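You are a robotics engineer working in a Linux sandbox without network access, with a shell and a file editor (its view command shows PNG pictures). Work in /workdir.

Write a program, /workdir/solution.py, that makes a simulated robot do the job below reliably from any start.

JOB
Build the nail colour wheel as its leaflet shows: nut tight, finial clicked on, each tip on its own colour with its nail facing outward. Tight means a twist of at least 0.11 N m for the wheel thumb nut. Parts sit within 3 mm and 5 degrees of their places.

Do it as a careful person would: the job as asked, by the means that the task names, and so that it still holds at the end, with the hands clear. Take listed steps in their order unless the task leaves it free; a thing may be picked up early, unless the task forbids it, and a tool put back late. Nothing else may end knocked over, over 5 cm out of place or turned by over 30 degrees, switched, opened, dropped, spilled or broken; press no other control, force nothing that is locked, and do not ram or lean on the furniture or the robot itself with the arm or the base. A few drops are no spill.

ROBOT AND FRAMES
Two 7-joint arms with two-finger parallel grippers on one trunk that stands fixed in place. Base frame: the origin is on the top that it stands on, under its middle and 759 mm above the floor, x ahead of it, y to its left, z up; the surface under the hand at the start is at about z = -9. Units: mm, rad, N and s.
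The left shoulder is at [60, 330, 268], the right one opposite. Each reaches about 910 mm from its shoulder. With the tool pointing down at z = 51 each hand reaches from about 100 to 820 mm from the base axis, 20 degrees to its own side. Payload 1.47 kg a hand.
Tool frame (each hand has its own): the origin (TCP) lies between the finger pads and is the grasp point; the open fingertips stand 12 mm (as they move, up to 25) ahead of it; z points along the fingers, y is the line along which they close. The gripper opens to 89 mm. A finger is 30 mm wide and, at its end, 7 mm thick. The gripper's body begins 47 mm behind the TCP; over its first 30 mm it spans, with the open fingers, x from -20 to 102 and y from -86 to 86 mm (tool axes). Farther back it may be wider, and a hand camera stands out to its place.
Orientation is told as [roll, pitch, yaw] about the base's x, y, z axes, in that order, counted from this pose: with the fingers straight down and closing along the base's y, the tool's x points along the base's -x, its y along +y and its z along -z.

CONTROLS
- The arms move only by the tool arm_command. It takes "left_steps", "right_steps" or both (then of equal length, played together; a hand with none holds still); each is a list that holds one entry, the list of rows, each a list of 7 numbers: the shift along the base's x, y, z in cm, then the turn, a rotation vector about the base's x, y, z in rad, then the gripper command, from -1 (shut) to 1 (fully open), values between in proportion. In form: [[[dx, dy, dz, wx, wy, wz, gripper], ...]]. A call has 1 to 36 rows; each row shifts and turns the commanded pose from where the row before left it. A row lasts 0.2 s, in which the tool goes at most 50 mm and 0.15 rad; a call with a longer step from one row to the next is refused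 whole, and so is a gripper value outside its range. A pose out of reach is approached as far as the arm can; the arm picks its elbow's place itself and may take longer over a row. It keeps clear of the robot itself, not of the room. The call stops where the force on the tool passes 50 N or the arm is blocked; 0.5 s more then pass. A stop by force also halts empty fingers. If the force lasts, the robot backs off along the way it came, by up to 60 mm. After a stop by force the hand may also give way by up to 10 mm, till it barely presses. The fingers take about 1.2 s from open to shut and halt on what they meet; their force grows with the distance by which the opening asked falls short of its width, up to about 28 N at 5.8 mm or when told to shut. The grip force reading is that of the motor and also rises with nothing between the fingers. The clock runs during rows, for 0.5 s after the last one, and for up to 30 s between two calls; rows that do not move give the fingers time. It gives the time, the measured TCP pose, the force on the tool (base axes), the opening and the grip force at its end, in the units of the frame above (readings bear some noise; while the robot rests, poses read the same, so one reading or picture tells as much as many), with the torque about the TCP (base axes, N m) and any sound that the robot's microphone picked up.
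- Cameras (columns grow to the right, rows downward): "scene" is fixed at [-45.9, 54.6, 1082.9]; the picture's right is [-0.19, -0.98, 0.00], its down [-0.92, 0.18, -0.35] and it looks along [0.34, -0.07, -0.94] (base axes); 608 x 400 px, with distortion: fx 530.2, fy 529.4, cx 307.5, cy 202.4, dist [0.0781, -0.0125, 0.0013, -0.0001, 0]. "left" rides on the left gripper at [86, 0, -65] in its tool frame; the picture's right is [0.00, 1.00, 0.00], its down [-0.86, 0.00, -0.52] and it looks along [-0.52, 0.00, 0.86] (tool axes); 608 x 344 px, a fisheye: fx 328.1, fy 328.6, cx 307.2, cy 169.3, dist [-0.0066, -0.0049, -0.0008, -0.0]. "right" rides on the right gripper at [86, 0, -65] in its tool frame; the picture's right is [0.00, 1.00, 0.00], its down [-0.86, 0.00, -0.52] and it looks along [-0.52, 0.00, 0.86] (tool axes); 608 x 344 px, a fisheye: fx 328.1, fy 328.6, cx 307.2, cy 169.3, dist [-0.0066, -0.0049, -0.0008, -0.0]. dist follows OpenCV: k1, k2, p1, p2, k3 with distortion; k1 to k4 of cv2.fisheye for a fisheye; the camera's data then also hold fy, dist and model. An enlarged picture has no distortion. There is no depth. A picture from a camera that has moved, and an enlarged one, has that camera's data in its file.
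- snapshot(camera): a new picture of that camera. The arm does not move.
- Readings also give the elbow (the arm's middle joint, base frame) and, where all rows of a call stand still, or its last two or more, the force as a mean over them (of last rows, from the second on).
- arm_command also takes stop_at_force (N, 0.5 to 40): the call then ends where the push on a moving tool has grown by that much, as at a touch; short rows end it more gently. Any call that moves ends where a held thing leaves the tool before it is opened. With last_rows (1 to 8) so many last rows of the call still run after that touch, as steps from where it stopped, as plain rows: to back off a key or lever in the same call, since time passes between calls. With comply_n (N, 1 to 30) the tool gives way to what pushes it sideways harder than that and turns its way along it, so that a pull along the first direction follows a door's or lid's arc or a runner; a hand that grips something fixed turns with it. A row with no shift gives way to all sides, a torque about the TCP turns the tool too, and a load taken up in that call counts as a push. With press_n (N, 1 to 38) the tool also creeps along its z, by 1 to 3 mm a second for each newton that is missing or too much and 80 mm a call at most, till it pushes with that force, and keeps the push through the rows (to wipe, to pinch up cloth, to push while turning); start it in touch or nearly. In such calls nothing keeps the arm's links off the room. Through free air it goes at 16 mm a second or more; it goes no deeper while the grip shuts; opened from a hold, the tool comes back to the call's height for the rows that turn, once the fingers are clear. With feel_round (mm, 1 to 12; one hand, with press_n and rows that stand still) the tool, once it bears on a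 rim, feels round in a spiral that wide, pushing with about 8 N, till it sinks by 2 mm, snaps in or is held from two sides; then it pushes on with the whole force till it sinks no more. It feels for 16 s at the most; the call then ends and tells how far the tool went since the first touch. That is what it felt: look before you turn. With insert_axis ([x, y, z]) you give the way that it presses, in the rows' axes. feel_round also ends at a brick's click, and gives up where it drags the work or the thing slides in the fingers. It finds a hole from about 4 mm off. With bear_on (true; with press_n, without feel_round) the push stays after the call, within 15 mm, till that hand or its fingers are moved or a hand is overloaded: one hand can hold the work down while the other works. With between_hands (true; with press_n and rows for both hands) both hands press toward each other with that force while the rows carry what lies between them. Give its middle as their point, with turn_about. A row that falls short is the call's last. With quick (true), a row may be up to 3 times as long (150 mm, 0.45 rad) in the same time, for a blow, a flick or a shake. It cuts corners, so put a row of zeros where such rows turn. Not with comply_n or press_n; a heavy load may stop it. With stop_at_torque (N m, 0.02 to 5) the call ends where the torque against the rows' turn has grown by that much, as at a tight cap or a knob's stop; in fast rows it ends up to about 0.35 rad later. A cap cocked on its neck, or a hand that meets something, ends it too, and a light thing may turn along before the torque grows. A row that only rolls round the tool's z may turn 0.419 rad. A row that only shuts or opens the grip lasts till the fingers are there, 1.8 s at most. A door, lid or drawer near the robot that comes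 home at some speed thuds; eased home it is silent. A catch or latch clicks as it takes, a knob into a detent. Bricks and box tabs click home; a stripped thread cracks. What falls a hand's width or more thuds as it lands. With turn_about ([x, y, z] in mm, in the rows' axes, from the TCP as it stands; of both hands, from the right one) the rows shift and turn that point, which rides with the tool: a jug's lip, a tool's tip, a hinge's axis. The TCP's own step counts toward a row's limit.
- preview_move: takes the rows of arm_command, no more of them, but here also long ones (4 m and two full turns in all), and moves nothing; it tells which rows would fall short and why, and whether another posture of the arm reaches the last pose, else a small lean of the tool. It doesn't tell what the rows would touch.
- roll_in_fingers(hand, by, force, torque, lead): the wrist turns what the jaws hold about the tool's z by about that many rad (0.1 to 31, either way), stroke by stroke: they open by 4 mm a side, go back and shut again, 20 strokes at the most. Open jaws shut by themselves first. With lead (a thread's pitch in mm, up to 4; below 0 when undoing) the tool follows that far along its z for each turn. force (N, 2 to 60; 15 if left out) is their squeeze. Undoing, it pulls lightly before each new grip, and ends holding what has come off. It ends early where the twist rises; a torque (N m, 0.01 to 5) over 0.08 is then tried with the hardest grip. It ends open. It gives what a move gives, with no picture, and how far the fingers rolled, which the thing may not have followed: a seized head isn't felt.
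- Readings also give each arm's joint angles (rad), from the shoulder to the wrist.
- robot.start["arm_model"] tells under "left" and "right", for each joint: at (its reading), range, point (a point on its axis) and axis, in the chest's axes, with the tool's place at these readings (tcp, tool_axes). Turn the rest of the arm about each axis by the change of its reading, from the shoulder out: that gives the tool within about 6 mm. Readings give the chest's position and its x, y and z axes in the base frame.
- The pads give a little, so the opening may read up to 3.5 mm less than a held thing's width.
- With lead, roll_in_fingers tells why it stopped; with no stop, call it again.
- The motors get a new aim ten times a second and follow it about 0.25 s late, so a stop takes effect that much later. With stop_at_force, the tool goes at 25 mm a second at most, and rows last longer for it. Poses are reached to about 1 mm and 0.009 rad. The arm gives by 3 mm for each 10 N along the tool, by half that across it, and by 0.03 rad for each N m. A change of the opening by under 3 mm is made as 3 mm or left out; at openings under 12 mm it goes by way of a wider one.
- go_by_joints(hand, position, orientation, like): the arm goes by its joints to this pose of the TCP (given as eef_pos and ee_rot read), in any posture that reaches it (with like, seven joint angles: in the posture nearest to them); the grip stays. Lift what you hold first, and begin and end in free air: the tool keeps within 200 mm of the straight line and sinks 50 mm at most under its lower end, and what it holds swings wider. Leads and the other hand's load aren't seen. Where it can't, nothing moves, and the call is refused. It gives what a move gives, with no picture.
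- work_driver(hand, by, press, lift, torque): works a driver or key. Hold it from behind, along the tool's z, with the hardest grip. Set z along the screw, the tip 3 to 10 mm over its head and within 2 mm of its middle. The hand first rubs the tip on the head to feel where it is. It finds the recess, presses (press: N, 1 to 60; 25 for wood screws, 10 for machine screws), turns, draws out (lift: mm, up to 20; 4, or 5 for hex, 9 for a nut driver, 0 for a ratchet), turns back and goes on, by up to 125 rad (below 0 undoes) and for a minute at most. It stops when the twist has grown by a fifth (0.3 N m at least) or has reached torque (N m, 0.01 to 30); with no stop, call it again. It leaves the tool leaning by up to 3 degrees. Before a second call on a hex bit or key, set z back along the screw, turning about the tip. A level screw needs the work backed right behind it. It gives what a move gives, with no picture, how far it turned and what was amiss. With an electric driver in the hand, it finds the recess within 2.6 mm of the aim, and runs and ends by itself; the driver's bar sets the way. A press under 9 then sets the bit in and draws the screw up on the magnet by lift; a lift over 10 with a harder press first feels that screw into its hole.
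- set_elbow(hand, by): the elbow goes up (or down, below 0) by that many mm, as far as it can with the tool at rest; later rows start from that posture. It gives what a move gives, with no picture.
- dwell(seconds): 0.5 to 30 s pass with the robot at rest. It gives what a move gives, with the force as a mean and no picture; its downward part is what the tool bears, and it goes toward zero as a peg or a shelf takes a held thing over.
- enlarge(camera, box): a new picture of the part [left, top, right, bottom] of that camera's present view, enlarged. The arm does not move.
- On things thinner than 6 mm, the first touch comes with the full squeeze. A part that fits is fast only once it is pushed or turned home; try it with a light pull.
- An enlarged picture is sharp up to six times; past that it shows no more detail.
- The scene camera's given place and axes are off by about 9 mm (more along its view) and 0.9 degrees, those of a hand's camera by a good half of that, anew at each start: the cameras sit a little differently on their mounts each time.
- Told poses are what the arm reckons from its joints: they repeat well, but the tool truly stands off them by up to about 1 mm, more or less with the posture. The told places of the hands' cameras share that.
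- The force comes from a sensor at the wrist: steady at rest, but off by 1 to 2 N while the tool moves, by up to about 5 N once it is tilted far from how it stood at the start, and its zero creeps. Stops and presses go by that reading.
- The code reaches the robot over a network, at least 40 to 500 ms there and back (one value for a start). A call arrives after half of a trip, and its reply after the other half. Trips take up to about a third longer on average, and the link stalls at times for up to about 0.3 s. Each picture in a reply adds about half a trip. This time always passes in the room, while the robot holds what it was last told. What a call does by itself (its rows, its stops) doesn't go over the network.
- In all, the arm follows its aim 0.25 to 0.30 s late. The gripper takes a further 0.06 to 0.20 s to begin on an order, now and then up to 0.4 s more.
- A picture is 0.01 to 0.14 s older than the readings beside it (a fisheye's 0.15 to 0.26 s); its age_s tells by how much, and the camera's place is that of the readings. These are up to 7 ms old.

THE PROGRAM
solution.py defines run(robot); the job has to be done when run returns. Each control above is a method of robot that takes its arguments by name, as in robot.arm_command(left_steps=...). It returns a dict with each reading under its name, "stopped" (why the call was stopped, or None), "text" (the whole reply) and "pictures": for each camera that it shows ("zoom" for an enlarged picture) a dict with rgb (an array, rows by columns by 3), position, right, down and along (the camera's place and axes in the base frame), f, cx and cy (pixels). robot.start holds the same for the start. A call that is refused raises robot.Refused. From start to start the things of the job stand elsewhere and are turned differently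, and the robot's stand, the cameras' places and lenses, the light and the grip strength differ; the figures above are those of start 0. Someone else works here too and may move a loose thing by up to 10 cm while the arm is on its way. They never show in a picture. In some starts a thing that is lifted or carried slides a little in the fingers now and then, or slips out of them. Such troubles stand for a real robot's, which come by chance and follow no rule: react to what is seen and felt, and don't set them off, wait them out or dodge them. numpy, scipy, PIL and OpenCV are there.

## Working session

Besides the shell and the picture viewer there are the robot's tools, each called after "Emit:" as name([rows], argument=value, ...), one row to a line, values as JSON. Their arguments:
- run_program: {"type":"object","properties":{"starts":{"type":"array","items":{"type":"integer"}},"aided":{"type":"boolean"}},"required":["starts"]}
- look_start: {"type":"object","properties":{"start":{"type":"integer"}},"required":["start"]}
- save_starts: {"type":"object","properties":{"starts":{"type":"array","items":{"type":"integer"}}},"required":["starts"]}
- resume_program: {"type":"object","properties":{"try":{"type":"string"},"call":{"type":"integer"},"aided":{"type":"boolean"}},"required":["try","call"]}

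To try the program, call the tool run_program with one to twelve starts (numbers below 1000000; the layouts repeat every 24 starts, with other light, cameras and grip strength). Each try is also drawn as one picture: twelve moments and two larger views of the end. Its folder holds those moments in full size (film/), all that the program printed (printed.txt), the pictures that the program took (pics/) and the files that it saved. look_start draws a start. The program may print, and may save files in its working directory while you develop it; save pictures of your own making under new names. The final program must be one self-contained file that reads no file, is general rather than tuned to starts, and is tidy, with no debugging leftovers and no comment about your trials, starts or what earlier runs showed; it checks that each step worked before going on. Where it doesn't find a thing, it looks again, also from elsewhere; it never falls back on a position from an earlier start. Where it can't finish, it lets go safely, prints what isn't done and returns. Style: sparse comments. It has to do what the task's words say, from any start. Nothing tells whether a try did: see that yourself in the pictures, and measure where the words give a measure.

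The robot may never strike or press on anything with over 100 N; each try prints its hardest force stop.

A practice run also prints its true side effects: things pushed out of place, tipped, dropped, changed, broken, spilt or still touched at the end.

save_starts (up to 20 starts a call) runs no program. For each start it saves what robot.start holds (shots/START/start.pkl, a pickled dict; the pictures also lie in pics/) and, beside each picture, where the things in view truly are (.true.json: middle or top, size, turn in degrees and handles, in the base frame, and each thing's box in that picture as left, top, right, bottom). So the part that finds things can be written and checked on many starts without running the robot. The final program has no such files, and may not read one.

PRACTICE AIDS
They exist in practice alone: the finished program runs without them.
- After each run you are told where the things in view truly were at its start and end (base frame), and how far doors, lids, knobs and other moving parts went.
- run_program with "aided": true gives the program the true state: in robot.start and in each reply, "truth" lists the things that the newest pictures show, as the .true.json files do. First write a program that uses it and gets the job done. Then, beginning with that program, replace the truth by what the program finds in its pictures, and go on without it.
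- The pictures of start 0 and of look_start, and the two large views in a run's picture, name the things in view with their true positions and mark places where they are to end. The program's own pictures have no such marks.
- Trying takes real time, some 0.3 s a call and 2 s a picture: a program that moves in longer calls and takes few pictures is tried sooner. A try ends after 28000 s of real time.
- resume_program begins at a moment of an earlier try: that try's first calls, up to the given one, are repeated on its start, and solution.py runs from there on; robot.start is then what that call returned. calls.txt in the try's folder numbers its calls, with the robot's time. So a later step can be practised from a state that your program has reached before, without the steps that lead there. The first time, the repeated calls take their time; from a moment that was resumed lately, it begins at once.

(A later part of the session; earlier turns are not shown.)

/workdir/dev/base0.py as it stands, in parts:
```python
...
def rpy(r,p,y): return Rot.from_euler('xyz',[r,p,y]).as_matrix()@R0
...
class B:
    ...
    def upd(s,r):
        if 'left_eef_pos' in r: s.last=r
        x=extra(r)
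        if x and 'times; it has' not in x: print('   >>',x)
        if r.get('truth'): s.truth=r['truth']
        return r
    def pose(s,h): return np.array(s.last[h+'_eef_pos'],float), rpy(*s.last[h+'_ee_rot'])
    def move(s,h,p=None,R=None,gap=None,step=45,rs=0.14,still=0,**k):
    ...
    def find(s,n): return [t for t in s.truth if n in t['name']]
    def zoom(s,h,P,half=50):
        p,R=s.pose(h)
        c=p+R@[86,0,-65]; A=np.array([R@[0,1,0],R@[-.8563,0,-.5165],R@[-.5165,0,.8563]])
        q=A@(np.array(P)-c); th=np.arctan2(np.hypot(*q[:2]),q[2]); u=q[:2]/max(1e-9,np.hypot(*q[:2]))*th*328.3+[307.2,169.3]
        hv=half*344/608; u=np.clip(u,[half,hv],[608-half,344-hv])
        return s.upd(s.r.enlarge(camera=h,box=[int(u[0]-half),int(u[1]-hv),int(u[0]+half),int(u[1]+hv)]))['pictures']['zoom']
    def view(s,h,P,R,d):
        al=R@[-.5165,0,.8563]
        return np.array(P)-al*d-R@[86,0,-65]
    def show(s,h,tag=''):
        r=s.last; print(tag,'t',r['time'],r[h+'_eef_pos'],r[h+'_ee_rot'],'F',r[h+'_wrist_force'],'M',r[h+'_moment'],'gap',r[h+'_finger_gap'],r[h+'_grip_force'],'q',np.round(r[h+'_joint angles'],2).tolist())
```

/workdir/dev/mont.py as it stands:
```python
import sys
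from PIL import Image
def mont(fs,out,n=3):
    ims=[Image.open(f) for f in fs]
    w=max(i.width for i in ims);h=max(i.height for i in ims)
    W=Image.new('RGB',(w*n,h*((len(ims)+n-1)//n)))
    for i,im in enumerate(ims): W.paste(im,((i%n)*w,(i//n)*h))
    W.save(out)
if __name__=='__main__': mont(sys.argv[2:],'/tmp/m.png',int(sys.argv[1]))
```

```bash
cd /workdir; R=$(ls -d runs/* | tail -1); cut -c1-900 $R/printed.txt | head -12; python3 dev/mont.py 3 $R/pics/*zoom*.png
```

```text
left hand would fall short: row 1, 2, 3 (row 1: the arm would meet the robot's body; short by 62.0 mm and 0.122 rad; no clear posture reaches the last pose from here) ['stopped', 'text', 'left hand would fall short', 'truth', 'pictures']
every row is in reach ['stopped', 'text', 'every row is in reach', 'truth', 'pictures']
left hand would fall short: row 1 (row 1: joint 7 at its end (1 is at the shoulder); short by 0.0 mm and 1.396 rad; another posture of the arm reaches the last pose) ['stopped', 'text', 'left hand would fall short', 'truth', 'pictures']
foot t 3.7 [384.7, 273.4, 185.7] [-0.002, 0.302, -1.302] F [-0.6, -0.5, -0.2] M [0.05, -0.07, -0.04] gap 88.7 0.1 q [-0.63, -0.48, 0.89, 2.46, 0.11, 1.14, 1.96]
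foot t 5.6 [385.7, 411.3, 194.1] [0.005, -0.401, -1.599] F [0.1, 0.0, 0.0] M [0.01, 0.02, 0.01] gap 88.7 0.0 q [-0.61, -0.28, 0.13, 2.43, 0.41, 1.22, 0.87]
collar t 7.6 [463.9, 451.3, 142.2] [-0.005, 0.299, -1.3] F [-0.2, 0.0, 0.0] M [-0.01, -0.02, -0.03] gap 88.7 0.1 q [-0.64, -0.01, 0.47, 2.33, -0.38, 0.9, 1.92]
collar t 9.6 [464.8, 589.7, 151.4] [0.0, -0.402, -1.599] F [0.0, -0.3, -0.1] M [0.03, -0.01, 0.02] gap 88.7 0.1 q [-0.92, 0.33, 0.24, 1.85, 0.24, 1.25, 0.75]
shade wheel t 11.4 [608.6, 498.5, 149.9] [0.005, 0.302, -1.297] F [-0.3, 0.3, 0.3] M [-0.03, -0.04, -0.03] gap 88.7 0.1 q [-0.37, 0.44, 0.22, 1.7, -0.45, 1.07, 1.9]
shade wheel t 13.5 [610.8, 634.8, 158.2] [0.0, -0.403, -1.602] F [0.0, 0.0, 0.0] M [0.02, 0.01, 0.02] gap 88.7 0.1 q [-0.8, 0.9, 0.35, 0.94, 0.06, 1.55, 0.98]
nut t 15.7 [529.3, 354.7, 147.1] [0.0, 0.303, -1.299] F [-0.1, -0.2, 0.3] M [0.0, -0.02, -0.03] gap 88.7 0.1 q [-0.3, 0.18, 0.39, 2.07, -0.41, 1.05, 2.16]
nut t 18.3 [530.4, 491.1, 154.0] [0.002, -0.4, -1.602] F [0.0, -0.1, 0.2] M [0.03, 0.0, 0.03] gap 88.7 0.0 q [-0.79, 0.33, 0.35, 1.87, 0.26, 1.16, 0.96]
finial t 21.0 [523.9, 294.0, 151.4] [-0.002, 0.295, -1.298] F [0.0, -0.1, 0.2] M [0.0, -0.01, 0.0] gap 88.7 0.0 q [-0.25, 0.19, 0.47, 2.05, -0.39, 1.1, 2.27]
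```

View /tmp/m.png

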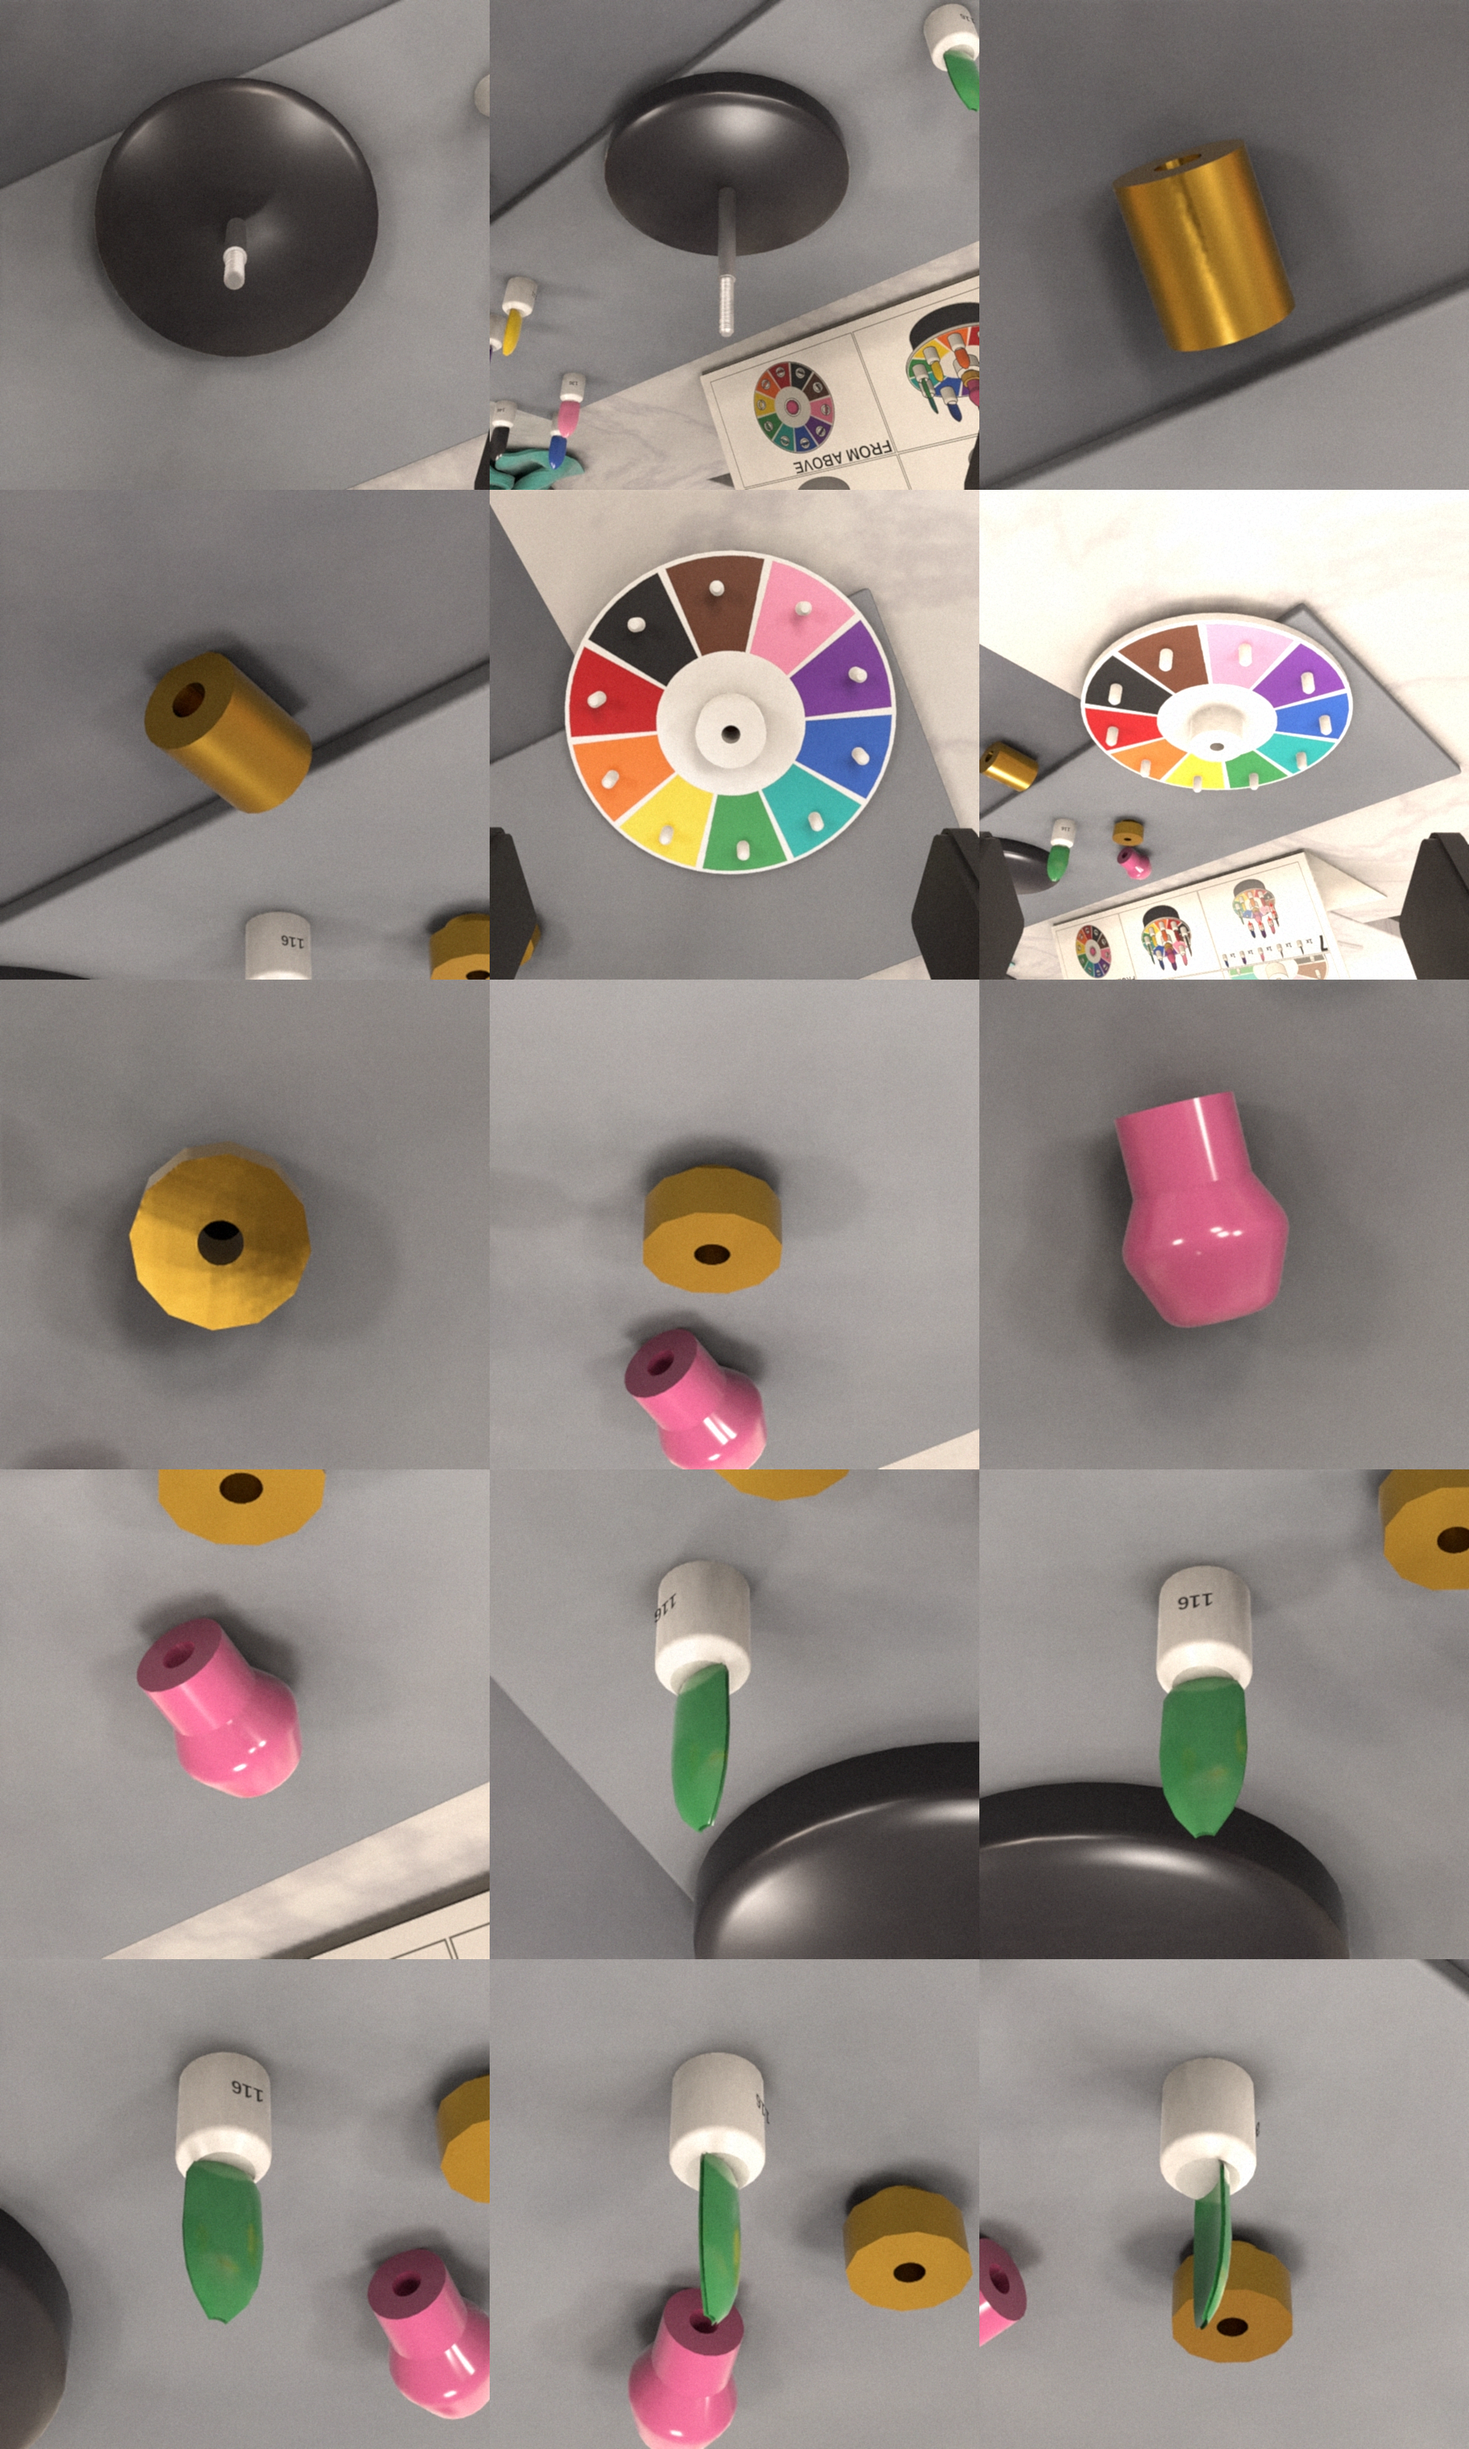

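```bash
cd /workdir
cat dev/base0.py > solution.py; cat >> solution.py <<'E'
def run(robot):
    b=B(robot)
    P=np.array([330,-200,300.])
    b.move('right',[330,-500,300],rpy(0,0,np.pi/2)); b.show('right')
    b.move('left',[390,200,330]); 
    R=rpy(0,-1.03,-np.pi/2)
    r=b.upd(robot.go_by_joints(hand='left',position=list(b.view('left',P+[0,0,70],R,600)),orientation=[0,-1.03,-np.pi/2])); b.show('left')
    for yaw,gap in((np.pi/2,18),(np.pi/2,35),(np.pi/2,89),(np.pi/2,0),(np.pi,18)):
        b.move('right',P,rpy(0,0,yaw),gap,still=6); b.show('right')
        b.zoom('left',P+[0,0,90],85)
        b.zoom('left',P+[0,0,20],30)
        robot.snapshot(camera='right')
        pickle.dump(b.pose('right'),open(f'pose_{yaw:.0f}_{gap}.pkl','wb'))
E
```

```text
(no output)
```

Emit:
run_program(starts=[15], aided=true)

```text
start 15: the program ran to its end; ended at 28 s after 23 calls; force stops 0; side effects: none; picture: runs/006_start15/film.png
truly, at the start (base frame, mm): wheel foot middle [241.0, -43.0, 46.0], turned -2.0 degrees; wheel collar middle [254.0, -213.0, 14.0], turned -119.0 degrees; shade wheel middle [198.0, 189.0, 10.0], turned 18.0 degrees; shade tip middle [265.0, -258.0, 24.0], turned -81.0 degrees; shade tip middle [379.0, -513.0, 16.0], turned 139.0 degrees; shade tip middle [440.0, -299.0, 24.0], turned 78.0 degrees; shade tip middle [373.0, -378.0, 24.0], turned -159.0 degrees; shade tip middle [300.0, -233.0, 24.0], turned -97.0 degrees; shade tip middle [467.0, -401.0, 24.0], turned -134.0 degrees; shade tip middle [310.0, -313.0, 24.0], turned -77.0 degrees; shade tip middle [357.0, -338.0, 24.0], turned 4.0 degrees; shade tip middle [223.0, -466.0, 16.0], turned -161.0 degrees; shade tip middle [312.0, -167.0, 24.0], turned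 -107.0 degrees; wheel thumb nut middle [275.0, 66.0, 7.0], turned -78.0 degrees; wheel finial middle [401.0, -230.0, 11.0], turned -150.0 degrees; colour wheel leaflet middle [528.0, 10.0, 124.0], turned -77.0 degrees
truly, at the end (base frame, mm): wheel foot middle [241.0, -43.0, 46.0], turned -2.0 degrees; wheel collar middle [254.0, -213.0, 14.0], turned -119.0 degrees; shade wheel middle [198.0, 189.0, 10.0], turned 18.0 degrees; shade tip middle [265.0, -258.0, 24.0], turned -81.0 degrees; shade tip middle [379.0, -513.0, 16.0], turned 139.0 degrees; shade tip middle [440.0, -299.0, 24.0], turned 78.0 degrees; shade tip middle [373.0, -378.0, 24.0], turned -159.0 degrees; shade tip middle [300.0, -233.0, 24.0], turned -97.0 degrees; shade tip middle [467.0, -401.0, 24.0], turned -134.0 degrees; shade tip middle [310.0, -313.0, 24.0], turned -77.0 degrees; shade tip middle [357.0, -338.0, 24.0], turned 4.0 degrees; shade tip middle [223.0, -466.0, 16.0], turned -161.0 degrees; shade tip middle [312.0, -167.0, 24.0], turned -107.0 degrees; wheel thumb nut middle [275.0, 66.0, 7.0], turned -78.0 degrees; wheel finial middle [401.0, -230.0, 11.0], turned -150.0 degrees; wheel board middle [315.0, -68.0, -5.0], turned -78.0 degrees
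 t 3.0 [329.5, -499.8, 300.2] [0.0, -0.001, 1.571] F [0.1, 0.1, 0.0] M [-0.01, 0.01, 0.0] gap 88.9 0.0 q [-0.81, -0.56, 0.19, 2.34, 0.1, 1.36, 0.9]
 t 10.1 [330.1, 300.3, 409.6] [0.007, -1.028, -1.576] F [0.1, 0.2, -0.4] M [-0.06, 0.01, -0.01] gap 88.9 0.1 q [-0.96, -0.5, 0.21, 2.21, 0.89, 2.12, 0.96]
 t 13.4 [329.5, -200.2, 299.6] [0.0, 0.0, 1.571] F [0.0, 0.0, 0.0] M [-0.01, -0.01, 0.01] gap 17.6 0.1 q [-0.54, -0.87, 0.66, 2.36, 0.49, 1.54, 1.49]
 t 16.5 [330.9, -199.9, 300.6] [0.0, 0.0, 1.571] F [-0.3, -0.1, -0.1] M [0.0, -0.03, 0.01] gap 34.9 0.1 q [-0.54, -0.86, 0.67, 2.35, 0.49, 1.54, 1.49]
 t 19.2 [329.1, -200.2, 299.4] [0.0, 0.0, 1.571] F [-0.1, 0.0, 0.0] M [0.0, 0.0, 0.0] gap 88.9 0.1 q [-0.53, -0.87, 0.66, 2.36, 0.49, 1.54, 1.49]
 t 21.9 [330.8, -199.9, 300.3] [0.0, 0.0, 1.571] F [-0.2, 0.3, -0.1] M [-0.05, -0.02, 0.01] gap 0.0 17.7 q [-0.54, -0.86, 0.67, 2.35, 0.49, 1.54, 1.49]
 t 26.8 [329.0, -199.8, 300.3] [0.0, 0.0, 3.14] F [0.0, 0.3, -0.1] M [-0.06, 0.03, 0.0] gap 18.0 0.1 q [-0.13, -0.7, 0.43, 2.38, 0.27, 1.42, 0.16]
```

```bash
cd /workdir; R=$(ls -d runs/* | tail -1); ls $R $R/pics | tr '\n' ' '; cat $R/pics/001*.json; cat $R/pics/002*.json
```

```text
runs/006_start15: calls.txt film film.png pics pose_2_0.pkl pose_2_18.pkl pose_2_35.pkl pose_2_89.pkl pose_3_18.pkl printed.txt solution.py  runs/006_start15/pics: 000_left.json 000_left.png 000_right.json 000_right.png 000_scene.json 000_scene.png 007_zoom.json 007_zoom.png 008_zoom.json 008_zoom.png 009_right.json 009_right.png 011_zoom.json 011_zoom.png 012_zoom.json 012_zoom.png 013_right.json 013_right.png 016_zoom.json 016_zoom.png 017_zoom.json 017_zoom.png 018_right.json 018_right.png 020_zoom.json 020_zoom.png 021_zoom.json 021_zoom.png 022_right.json 022_right.png 025_zoom.json 025_zoom.png 026_zoom.json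 026_zoom.png 027_right.json 027_right.png cat: 'runs/006_start15/pics/001*.json': No such file or directory
cat: 'runs/006_start15/pics/002*.json': No such file or directory
```

```bash
cd /workdir; cat > dev/rect.py <<'E'
import json,numpy as np,cv2
def load(f):
    d=json.load(open(f.replace('.png','.json'))); d={k:(np.array(v) if isinstance(v,list) else v) for k,v in d.items()}
    d['rgb']=cv2.imread(f)[:,:,::-1].copy(); return d
def proj(d,P):
    q=(P-d['position'])@np.array([d['right'],d['down'],d['along']]).T
    return np.stack([q[...,0]/q[...,2]*d['f']+d['cx'],q[...,1]/q[...,2]*d['f']+d['cy']],-1)
def rect(d,O,U,V,ur,vr,k,grid=10,lab=20):
    u=np.arange(ur[0]*k,ur[1]*k)/k; v=np.arange(vr[1]*k,vr[0]*k,-1)/k
    P=np.array(O)+u[None,:,None]*np.array(U)+v[:,None,None]*np.array(V)
    m=proj(d,P).astype(np.float32)
    im=cv2.remap(d['rgb'][:,:,::-1],m[...,0],m[...,1],cv2.INTER_LINEAR); g=im.copy()
    for x in range(int(np.ceil(ur[0]/grid))*grid,ur[1],grid):
        X=int((x-ur[0])*k); cv2.line(g,(X,0),(X,9999),(0,255,0),1)
    for y in range(int(np.ceil(vr[0]/grid))*grid,vr[1],grid):
        Y=int((vr[1]-y)*k); cv2.line(g,(0,Y),(9999,Y),(0,255,0),1)
    im=cv2.addWeighted(im,.75,g,.25,0)
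    for x in range(int(np.ceil(ur[0]/lab))*lab,ur[1],lab): cv2.putText(im,str(x),(int((x-ur[0])*k),10),0,.35,(0,0,255))
    for y in range(int(np.ceil(vr[0]/lab))*lab,vr[1],lab): cv2.putText(im,str(y),(0,int((vr[1]-y)*k)),0,.35,(0,0,255))
    return im
E
python3 - <<'E'
import sys;sys.path.insert(0,'dev')
from rect import *
R='runs/006_start15/pics/'
P=[330,-200,300]
g=lambda im:(255*(im/255.)**0.6).astype(np.uint8)
a=[rect(load(R+f'{n:03d}_zoom.png'),P,[1,0,0],[0,0,1],(-130,130),(-30,230),2,20,40) for n in (7,16,25)]
b=[rect(load(R+f'{n:03d}_zoom.png'),P,[1,0,0],[0,0,1],(-52,52),(-30,74),5,10,10) for n in (8,12,26)]
cv2.imwrite('/tmp/m.png',g(np.vstack([np.hstack(a),np.hstack(b)])))
print(open(R+'007_zoom.json').read())
E
```

```text
{"position": [330.2, 400.1, 368.7], "right": [1.0, 0.0014, 0.004], "down": [-0.004, 0.0004, 1.0], "along": [0.0015, -1.0, 0.0004], "f": 1134.0, "cx": 308.4, "cy": 265.1, "age_s": 0.184}
```

View /tmp/m.png

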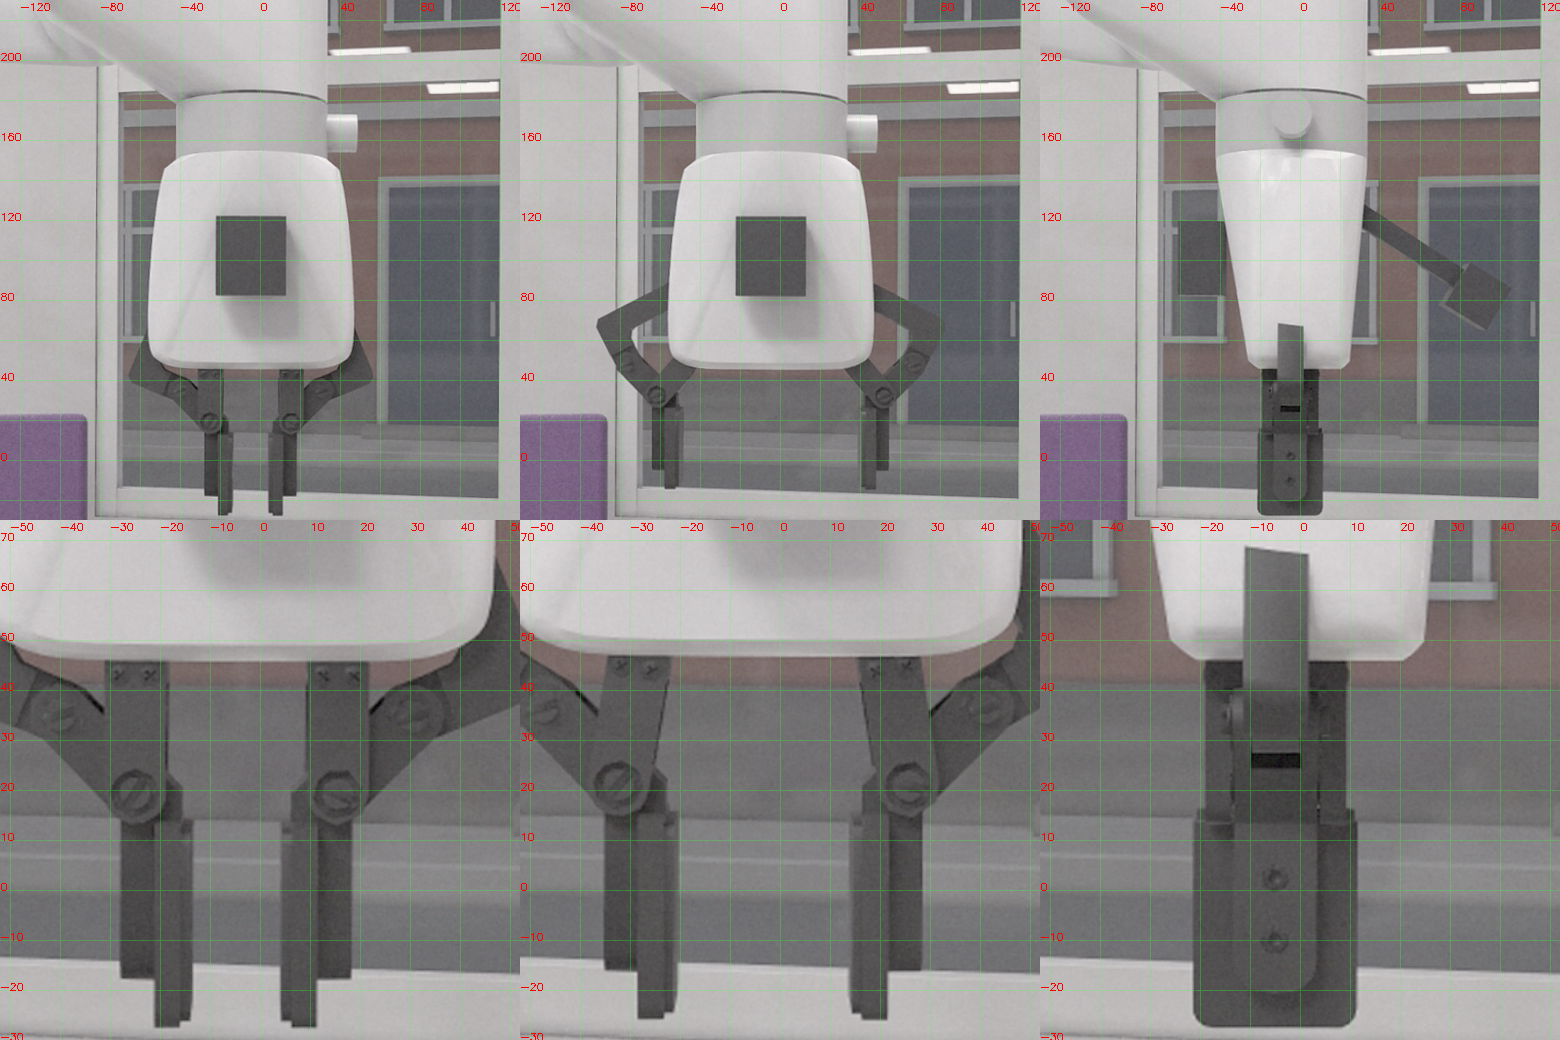

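```bash
cd /workdir
cat dev/base0.py > solution.py; cat >> solution.py <<'E'
def run(robot):
    b=B(robot); h='right'
    b.move('left',[390,400,330])
    b.move(h,[330,-400,300],rpy(0,0,1.5))
    b.move(h,[330,-100,200],rpy(0,0,3.14))
    b.move(h,[230,189,70]); b.show(h)
    prev=None; pp=None
    for d in [[0,0,0]]*2+[[0,.3,0]]*4+[[0,-.3,0]]*4+[[0,0,0],[0,2,0],[0,-2,0],[0,0,0]]+[[.4,0,0]]*3+[[-.4,0,0]]*3+[[2,0,0],[-2,0,0]]:
        r=b.upd(robot.arm_command(right_steps=[[[d[0]/10,d[1]/10,d[2]/10,0,0,0,1]]]))
        z=robot.enlarge(camera=h,box=[256,60,358,162])['pictures']['zoom']
        g=cv2.cvtColor(z['rgb'],cv2.COLOR_RGB2GRAY).astype(np.float32)
        if prev is None: prev=g; p0=np.array(r['right_eef_pos']); print(z['f'],z['cx'],z['cy'])
        W=np.eye(2,3,dtype=np.float32); s,_=cv2.phaseCorrelate(prev,g,cv2.createHanningWindow(g.shape[::-1],cv2.CV_32F).copy()) if False else ((0,0),0)
        _,W=cv2.findTransformECC(cv2.GaussianBlur(prev,(0,0),8),cv2.GaussianBlur(g,(0,0),8),W,cv2.MOTION_TRANSLATION,(3,100,1e-6))
        print(d,'told',np.round(np.array(r['right_eef_pos'])-p0,1),r['right_ee_rot'],'cam',z['position'],'img',np.round(W[:,2]/z['f']*130,2),r['time'])
E
```

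```text
(no output)
```

Emit:
run_program(starts=[15], aided=true)

```text
start 15: the program ran to its end; ended at 39 s after 48 calls; force stops 0; side effects: none; picture: runs/007_start15/film.png
truly, at the start (base frame, mm): wheel foot middle [241.0, -43.0, 46.0], turned -2.0 degrees; wheel collar middle [254.0, -213.0, 14.0], turned -119.0 degrees; shade wheel middle [198.0, 189.0, 10.0], turned 18.0 degrees; shade tip middle [265.0, -258.0, 24.0], turned -81.0 degrees; shade tip middle [379.0, -513.0, 16.0], turned 139.0 degrees; shade tip middle [440.0, -299.0, 24.0], turned 78.0 degrees; shade tip middle [373.0, -378.0, 24.0], turned -159.0 degrees; shade tip middle [300.0, -233.0, 24.0], turned -97.0 degrees; shade tip middle [467.0, -401.0, 24.0], turned -134.0 degrees; shade tip middle [310.0, -313.0, 24.0], turned -77.0 degrees; shade tip middle [357.0, -338.0, 24.0], turned 4.0 degrees; shade tip middle [223.0, -466.0, 16.0], turned -161.0 degrees; shade tip middle [312.0, -167.0, 24.0], turned -107.0 degrees; wheel thumb nut middle [275.0, 66.0, 7.0], turned -78.0 degrees; wheel finial middle [401.0, -230.0, 11.0], turned -150.0 degrees; colour wheel leaflet middle [528.0, 10.0, 124.0], turned -77.0 degrees
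truly, at the end (base frame, mm): wheel foot middle [241.0, -43.0, 46.0], turned -2.0 degrees; wheel collar middle [254.0, -213.0, 14.0], turned -119.0 degrees; shade wheel middle [198.0, 189.0, 10.0], turned 18.0 degrees; shade tip middle [265.0, -258.0, 24.0], turned -81.0 degrees; shade tip middle [379.0, -513.0, 16.0], turned 139.0 degrees; shade tip middle [440.0, -299.0, 24.0], turned 78.0 degrees; shade tip middle [373.0, -378.0, 24.0], turned -159.0 degrees; shade tip middle [300.0, -233.0, 24.0], turned -97.0 degrees; shade tip middle [467.0, -401.0, 24.0], turned -134.0 degrees; shade tip middle [310.0, -313.0, 24.0], turned -77.0 degrees; shade tip middle [357.0, -338.0, 24.0], turned 4.0 degrees; shade tip middle [223.0, -466.0, 16.0], turned -161.0 degrees; shade tip middle [312.0, -167.0, 24.0], turned -107.0 degrees; wheel thumb nut middle [275.0, 66.0, 7.0], turned -78.0 degrees; wheel finial middle [401.0, -230.0, 11.0], turned -150.0 degrees; wheel board middle [315.0, -68.0, -5.0], turned -78.0 degrees
 t 11.2 [229.8, 188.2, 69.9] [-0.002, -0.002, 3.14] F [0.0, 0.2, 0.2] M [-0.03, 0.01, 0.01] gap 88.9 0.1 q [0.52, 0.63, 0.82, 1.89, -0.59, 0.88, 1.64]
1861.7 305.1 649.4
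[0, 0, 0] told [0. 0. 0.] [-0.002, -0.002, 3.14] cam [316.6 187.4 135.2] img [0. 0.] 12.1
[0, 0, 0] told [-0.1  0.  -0.1] [-0.002, -0.002, 3.14] cam [316.6 187.4 135.1] img [-0.05  0.  ] 13.2
[0, 0.3, 0] told [ 0.   0.  -0.1] [-0.002, -0.002, 3.14] cam [316.5 187.4 135.1] img [-0.04 -0.01] 14.4
[0, 0.3, 0] told [0.6 0.7 0.2] [-0.002, -0.002, 3.14] cam [317.3 188.1 135.1] img [0.71 0.6 ] 15.6
[0, 0.3, 0] told [0.6 0.7 0.2] [-0.002, -0.002, 3.14] cam [317.3 188.1 135.1] img [0.7  0.59] 17.4
[0, 0.3, 0] told [-0.3  1.3  0. ] [-0.002, -0.002, 3.142] cam [316.3 188.8 135.1] img [ 1.23 -0.21] 18.5
[0, -0.3, 0] told [-0.3  1.3  0. ] [-0.002, -0.002, 3.14] cam [316.3 188.8 135.1] img [ 1.22 -0.15] 19.7
[0, -0.3, 0] told [-0.3  1.3  0. ] [-0.002, -0.002, 3.14] cam [316.3 188.8 135.1] img [ 1.21 -0.15] 21.0
[0, -0.3, 0] told [ 0.5  0.7 -0.2] [-0.002, -0.002, 3.14] cam [317.3 188.  135.1] img [0.69 0.78] 22.3
[0, -0.3, 0] told [ 0.   0.  -0.3] [-0.002, -0.002, 3.14] cam [316.7 187.1 135.1] img [-0.09  0.09] 23.5
[0, 0, 0] told [ 0.   0.  -0.2] [-0.002, -0.002, 3.14] cam [316.7 187.2 135.1] img [-0.04  0.11] 24.8
[0, 2, 0] told [ 0.5  2.1 -0.3] [-0.002, -0.002, 3.142] cam [317.1 189.8 135.1] img [2.04 0.5 ] 26.0
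[0, -2, 0] told [-0.1 -0.2 -0.4] [-0.003, -0.002, 3.14] cam [316.6 187.3 134.9] img [-0.03  0.36] 27.2
[0, 0, 0] told [-0.2 -0.2 -0.4] [-0.002, -0.002, 3.14] cam [316.6 187.4 134.9] img [-0.02  0.12] 29.4
[0.4, 0, 0] told [-0.2 -0.2 -0.4] [-0.002, -0.002, 3.14] cam [316.6 187.4 134.9] img [-0.03  0.11] 30.5
[0.4, 0, 0] told [ 0.3  0.7 -0.2] [-0.002, -0.002, 3.142] cam [317.2 188.3 134.7] img [0.73 0.66] 31.7
[0.4, 0, 0] told [1.3 0.1 0.5] [-0.002, -0.002, 3.14] cam [317.9 187.6 135.7] img [0.16 1.14] 32.8
[-0.4, 0, 0] told [1.3 0.1 0.4] [-0.002, -0.002, 3.14] cam [318.  187.6 135.7] img [0.2  1.13] 34.1
[-0.4, 0, 0] told [0.4 0.7 0.3] [-0.002, -0.002, 3.14] cam [317.2 188.3 135.6] img [0.74 0.32] 35.5
[-0.4, 0, 0] told [-0.1 -0.1  0.6] [-0.002, -0.002, 3.14] cam [316.6 187.5 135.7] img [-0.   -0.13] 36.6
[2, 0, 0] told [ 1.7 -0.2  0.3] [-0.002, -0.002, 3.142] cam [318.8 187.2 135.5] img [0.15 1.37] 38.0
[-2, 0, 0] told [-0.1  0.   0.3] [-0.002, -0.002, 3.142] cam [316.4 187.5 135.6] img [ 0.18 -0.33] 39.1
```

```bash
cd /workdir; R=$(ls -d runs/* | tail -1); head -14 $R/printed.txt
```

```text
 t 11.2 [229.8, 188.2, 69.9] [-0.002, -0.002, 3.14] F [0.0, 0.2, 0.2] M [-0.03, 0.01, 0.01] gap 88.9 0.1 q [0.52, 0.63, 0.82, 1.89, -0.59, 0.88, 1.64]
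1861.7 305.1 649.4
[0, 0, 0] told [0. 0. 0.] [-0.002, -0.002, 3.14] cam [316.6 187.4 135.2] img [0. 0.] 12.1
[0, 0, 0] told [-0.1  0.  -0.1] [-0.002, -0.002, 3.14] cam [316.6 187.4 135.1] img [-0.05  0.  ] 13.2
[0, 0.3, 0] told [ 0.   0.  -0.1] [-0.002, -0.002, 3.14] cam [316.5 187.4 135.1] img [-0.04 -0.01] 14.4
[0, 0.3, 0] told [0.6 0.7 0.2] [-0.002, -0.002, 3.14] cam [317.3 188.1 135.1] img [0.71 0.6 ] 15.6
[0, 0.3, 0] told [0.6 0.7 0.2] [-0.002, -0.002, 3.14] cam [317.3 188.1 135.1] img [0.7  0.59] 17.4
[0, 0.3, 0] told [-0.3  1.3  0. ] [-0.002, -0.002, 3.142] cam [316.3 188.8 135.1] img [ 1.23 -0.21] 18.5
[0, -0.3, 0] told [-0.3  1.3  0. ] [-0.002, -0.002, 3.14] cam [316.3 188.8 135.1] img [ 1.22 -0.15] 19.7
[0, -0.3, 0] told [-0.3  1.3  0. ] [-0.002, -0.002, 3.14] cam [316.3 188.8 135.1] img [ 1.21 -0.15] 21.0
[0, -0.3, 0] told [ 0.5  0.7 -0.2] [-0.002, -0.002, 3.14] cam [317.3 188.  135.1] img [0.69 0.78] 22.3
[0, -0.3, 0] told [ 0.   0.  -0.3] [-0.002, -0.002, 3.14] cam [316.7 187.1 135.1] img [-0.09  0.09] 23.5
[0, 0, 0] told [ 0.   0.  -0.2] [-0.002, -0.002, 3.14] cam [316.7 187.2 135.1] img [-0.04  0.11] 24.8
[0, 2, 0] told [ 0.5  2.1 -0.3] [-0.002, -0.002, 3.142] cam [317.1 189.8 135.1] img [2.04 0.5 ] 26.0
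```

```bash
cd /workdir
cat >> dev/base0.py <<'E'
    def T(s,n,snap=True):
        if snap: s.upd(s.r.snapshot(camera='scene'))
        L=s.find(n); print('   truth',[(t['name'][-6:],t['centre'],t['yaw'],t['tilt']) for t in L]); return L
    def go(s,h,p,yaw=None,**k):
        if yaw is not None:
            p0,_=s.pose(h); y0=s.yaw[h]; n=int(abs(yaw-y0)/2.5)+1
            for i in range(1,n+1): r=s.move(h,p0+(np.array(p)-p0)*i/n,rpy(0,0,y0+(yaw-y0)*i/n),**k)
            s.yaw[h]=yaw; return r
        return s.move(h,p,**k)
    def rel(s,h,d,n=1,still=0,w=(0,0,0),gap=None,**k):
        if gap is not None: s.g[h]=float(np.clip(gap/89*2-1,-1,1))
        return s.upd(s.r.arm_command(**{h+'_steps':[[[d[0]/10/n,d[1]/10/n,d[2]/10/n,w[0]/n,w[1]/n,w[2]/n,s.g[h]]]*n+[[0,0,0,0,0,0,s.g[h]]]*still]},**k))
    yaw={'left':0,'right':0}
E
cat dev/base0.py > solution.py; cat >> solution.py <<'E'
def run(robot):
    b=B(robot); h='right'; Z=(0,0,0)
    b.move('left',[390,400,330])
    R=rpy(0,-0.9,-np.pi/2); FP=np.array([241,-43,70.])
    b.upd(robot.go_by_joints(hand='left',position=list(b.view('left',FP+[100,0,40],R,560)),orientation=[0,-0.9,-np.pi/2]))
    b.zoom('left',FP-[0,0,25],51); b.zoom('left',[198,189,10],90); b.zoom('left',[275,66,7],51)
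    b.go(h,[330,-400,300],1.5)
    b.go(h,[254,-213,150],np.pi/2,gap=36); b.go(h,[254,-213,38]); b.show(h)
    b.rel(h,Z,gap=0); b.show(h,'grip')
    b.rel(h,(0,0,120),3); b.go(h,[241,-43,150]); b.go(h,[241,-43,137],still=2); b.show(h,'above'); b.T('collar')
    b.zoom('left',FP+[0,0,30],51); robot.snapshot(camera=h)
    b.rel(h,(0,0,-90),18,stop_at_force=4); b.show(h,'down'); b.T('collar')
    b.rel(h,Z,gap=36); b.rel(h,(0,0,120),3); b.T('collar')
    b.go(h,[198,189,150],np.pi,gap=50); b.go(h,[198,189,31]); b.rel(h,Z,gap=0); b.show(h,'grip wheel')
    b.rel(h,(0,0,120),3); b.go(h,[241,-43,150]); b.go(h,[241,-43,130],still=2); b.show(h,'above'); b.T('shade wheel'); robot.snapshot(camera=h)
    b.rel(h,(0,0,-60),12,stop_at_force=4); b.show(h,'down'); b.T('shade wheel')
    b.rel(h,Z,gap=44); b.rel(h,(0,0,100),3); b.T('shade wheel'); b.zoom('left',FP,51)
    b.go(h,[275,66,150],1.27,gap=38); b.go(h,[275,66,28],stop_at_force=5); b.rel(h,Z,gap=0); b.show(h,'grip nut')
    b.rel(h,(0,0,120),3); b.go(h,[241,-43,150],3); b.go(h,[241,-43,127],still=2); b.show(h,'above'); b.T('nut'); robot.snapshot(camera=h)
    b.rel(h,(0,0,-30),12,stop_at_force=4); b.show(h,'down'); b.T('nut'); b.zoom('left',FP+[0,0,30],51)
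    for i in range(6):
        r=b.upd(robot.roll_in_fingers(hand=h,by=31,lead=1.0,torque=0.14)); b.show(h,'roll'); b.T('nut'); b.T('foot',0); b.T('shade wheel',0)
    b.zoom('left',FP+[0,0,30],51)
E
```

```text
(no output)
```

Emit:
run_program(starts=[15], aided=true)

```text
start 15: the program ran to its end; ended at 95 s after 58 calls; force stops 0; side effects: none; picture: runs/008_start15/film.png
truly, at the start (base frame, mm): wheel foot middle [241.0, -43.0, 46.0], turned -2.0 degrees; wheel collar middle [254.0, -213.0, 14.0], turned -119.0 degrees; shade wheel middle [198.0, 189.0, 10.0], turned 18.0 degrees; shade tip middle [265.0, -258.0, 24.0], turned -81.0 degrees; shade tip middle [379.0, -513.0, 16.0], turned 139.0 degrees; shade tip middle [440.0, -299.0, 24.0], turned 78.0 degrees; shade tip middle [373.0, -378.0, 24.0], turned -159.0 degrees; shade tip middle [300.0, -233.0, 24.0], turned -97.0 degrees; shade tip middle [467.0, -401.0, 24.0], turned -134.0 degrees; shade tip middle [310.0, -313.0, 24.0], turned -77.0 degrees; shade tip middle [357.0, -338.0, 24.0], turned 4.0 degrees; shade tip middle [223.0, -466.0, 16.0], turned -161.0 degrees; shade tip middle [312.0, -167.0, 24.0], turned -107.0 degrees; wheel thumb nut middle [275.0, 66.0, 7.0], turned -78.0 degrees; wheel finial middle [401.0, -230.0, 11.0], turned -150.0 degrees; colour wheel leaflet middle [528.0, 10.0, 124.0], turned -77.0 degrees
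truly, at the end (base frame, mm): wheel foot middle [241.0, -43.0, 46.0], turned -2.0 degrees; wheel collar middle [241.0, -42.0, 30.0], turned -138.0 degrees; shade wheel middle [242.0, -43.0, 56.0], turned 18.0 degrees; shade tip middle [265.0, -258.0, 24.0], turned -81.0 degrees; shade tip middle [379.0, -513.0, 16.0], turned 139.0 degrees; shade tip middle [440.0, -299.0, 24.0], turned 78.0 degrees; shade tip middle [373.0, -378.0, 24.0], turned -159.0 degrees; shade tip middle [300.0, -233.0, 24.0], turned -97.0 degrees; shade tip middle [467.0, -401.0, 24.0], turned -134.0 degrees; shade tip middle [310.0, -313.0, 24.0], turned -77.0 degrees; shade tip middle [357.0, -338.0, 24.0], turned 4.0 degrees; shade tip middle [223.0, -466.0, 16.0], turned -161.0 degrees; shade tip middle [312.0, -167.0, 24.0], turned -107.0 degrees; wheel thumb nut middle [241.0, -43.0, 81.0], turned -40.0 degrees; wheel finial middle [398.0, -227.0, 11.0], turned 158.0 degrees; wheel board middle [315.0, -68.0, -5.0], turned -78.0 degrees
 21.0, 0)]
   >> fingers rolled: 1.047 | strokes: 1 | stopped: the grip shut on nothing
roll t 82.5 [239.8, -41.8, 119.7] [-0.002, 0.0, -1.189] F [0.0, 0.0, -0.1] M [0.0, 0.03, -0.01] gap 0.0 23.1 q [-0.78, 0.96, 1.86, 2.57, -0.99, 1.21, -0.18]
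   >> taken
   truth [('mb nut', [241.0, -43.0, 81.0], -40.0, 0)]
   truth [('l foot', [241.0, -43.0, 46.0], -2.0, 0)]
   truth [(' wheel', [242.0, -43.0, 56.0], 18.0, 0)]
   >> fingers rolled: 0.0 | strokes: 0 | stopped: the jaws are shut, and hold nothing
roll t 84.9 [239.8, -41.8, 119.7] [-0.002, 0.0, -1.189] F [-0.1, -0.1, -0.1] M [0.01, 0.01, -0.01] gap 0.0 22.6 q [-0.78, 0.96, 1.87, 2.57, -0.99, 1.21, -0.18]
   >> taken
   truth [('mb nut', [241.0, -43.0, 81.0], -40.0, 0)]
   truth [('l foot', [241.0, -43.0, 46.0], -2.0, 0)]
   truth [(' wheel', [242.0, -43.0, 56.0], 18.0, 0)]
   >> fingers rolled: 0.0 | strokes: 0 | stopped: the jaws are shut, and hold nothing
roll t 87.3 [239.7, -41.8, 119.7] [-0.002, 0.0, -1.189] F [0.0, -0.1, 0.0] M [0.01, 0.02, -0.01] gap 0.0 22.5 q [-0.78, 0.96, 1.87, 2.57, -0.99, 1.21, -0.18]
   >> taken
   truth [('mb nut', [241.0, -43.0, 81.0], -40.0, 0)]
   truth [('l foot', [241.0, -43.0, 46.0], -2.0, 0)]
   truth [(' wheel', [242.0, -43.0, 56.0], 18.0, 0)]
   >> fingers rolled: 0.0 | strokes: 0 | stopped: the jaws are shut, and hold nothing
roll t 89.7 [239.8, -41.8, 119.7] [-0.002, 0.0, -1.189] F [-0.1, -0.1, -0.1] M [0.01, 0.01, -0.01] gap 0.0 22.5 q [-0.78, 0.96, 1.86, 2.57, -0.99, 1.21, -0.18]
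   >> taken
   truth [('mb nut', [241.0, -43.0, 81.0], -40.0, 0)]
   truth [('l foot', [241.0, -43.0, 46.0], -2.0, 0)]
   truth [(' wheel', [242.0, -43.0, 56.0], 18.0, 0)]
   >> fingers rolled: 0.0 | strokes: 0 | stopped: the jaws are shut, and hold nothing
roll t 92.1 [239.7, -41.8, 119.7] [-0.002, 0.0, -1.189] F [0.0, 0.0, 0.0] M [0.01, 0.02, -0.01] gap 0.0 22.4 q [-0.78, 0.96, 1.87, 2.57, -0.99, 1.21, -0.18]
   >> taken
   truth [('mb nut', [241.0, -43.0, 81.0], -40.0, 0)]
   truth [('l foot', [241.0, -43.0, 46.0], -2.0, 0)]
   truth [(' wheel', [242.0, -43.0, 56.0], 18.0, 0)]
   >> fingers rolled: 0.0 | strokes: 0 | stopped: the jaws are shut, and hold nothing
roll t 94.5 [239.8, -41.8, 119.7] [-0.002, 0.0, -1.189] F [0.0, -0.1, 0.1] M [0.01, 0.02, -0.01] gap 0.0 22.7 q [-0.78, 0.96, 1.86, 2.57, -0.99, 1.21, -0.18]
   >> taken
   truth [('mb nut', [241.0, -43.0, 81.0], -40.0, 0)]
   truth [('l foot', [241.0, -43.0, 46.0], -2.0, 0)]
   truth [(' wheel', [242.0, -43.0, 56.0], 18.0, 0)]
```

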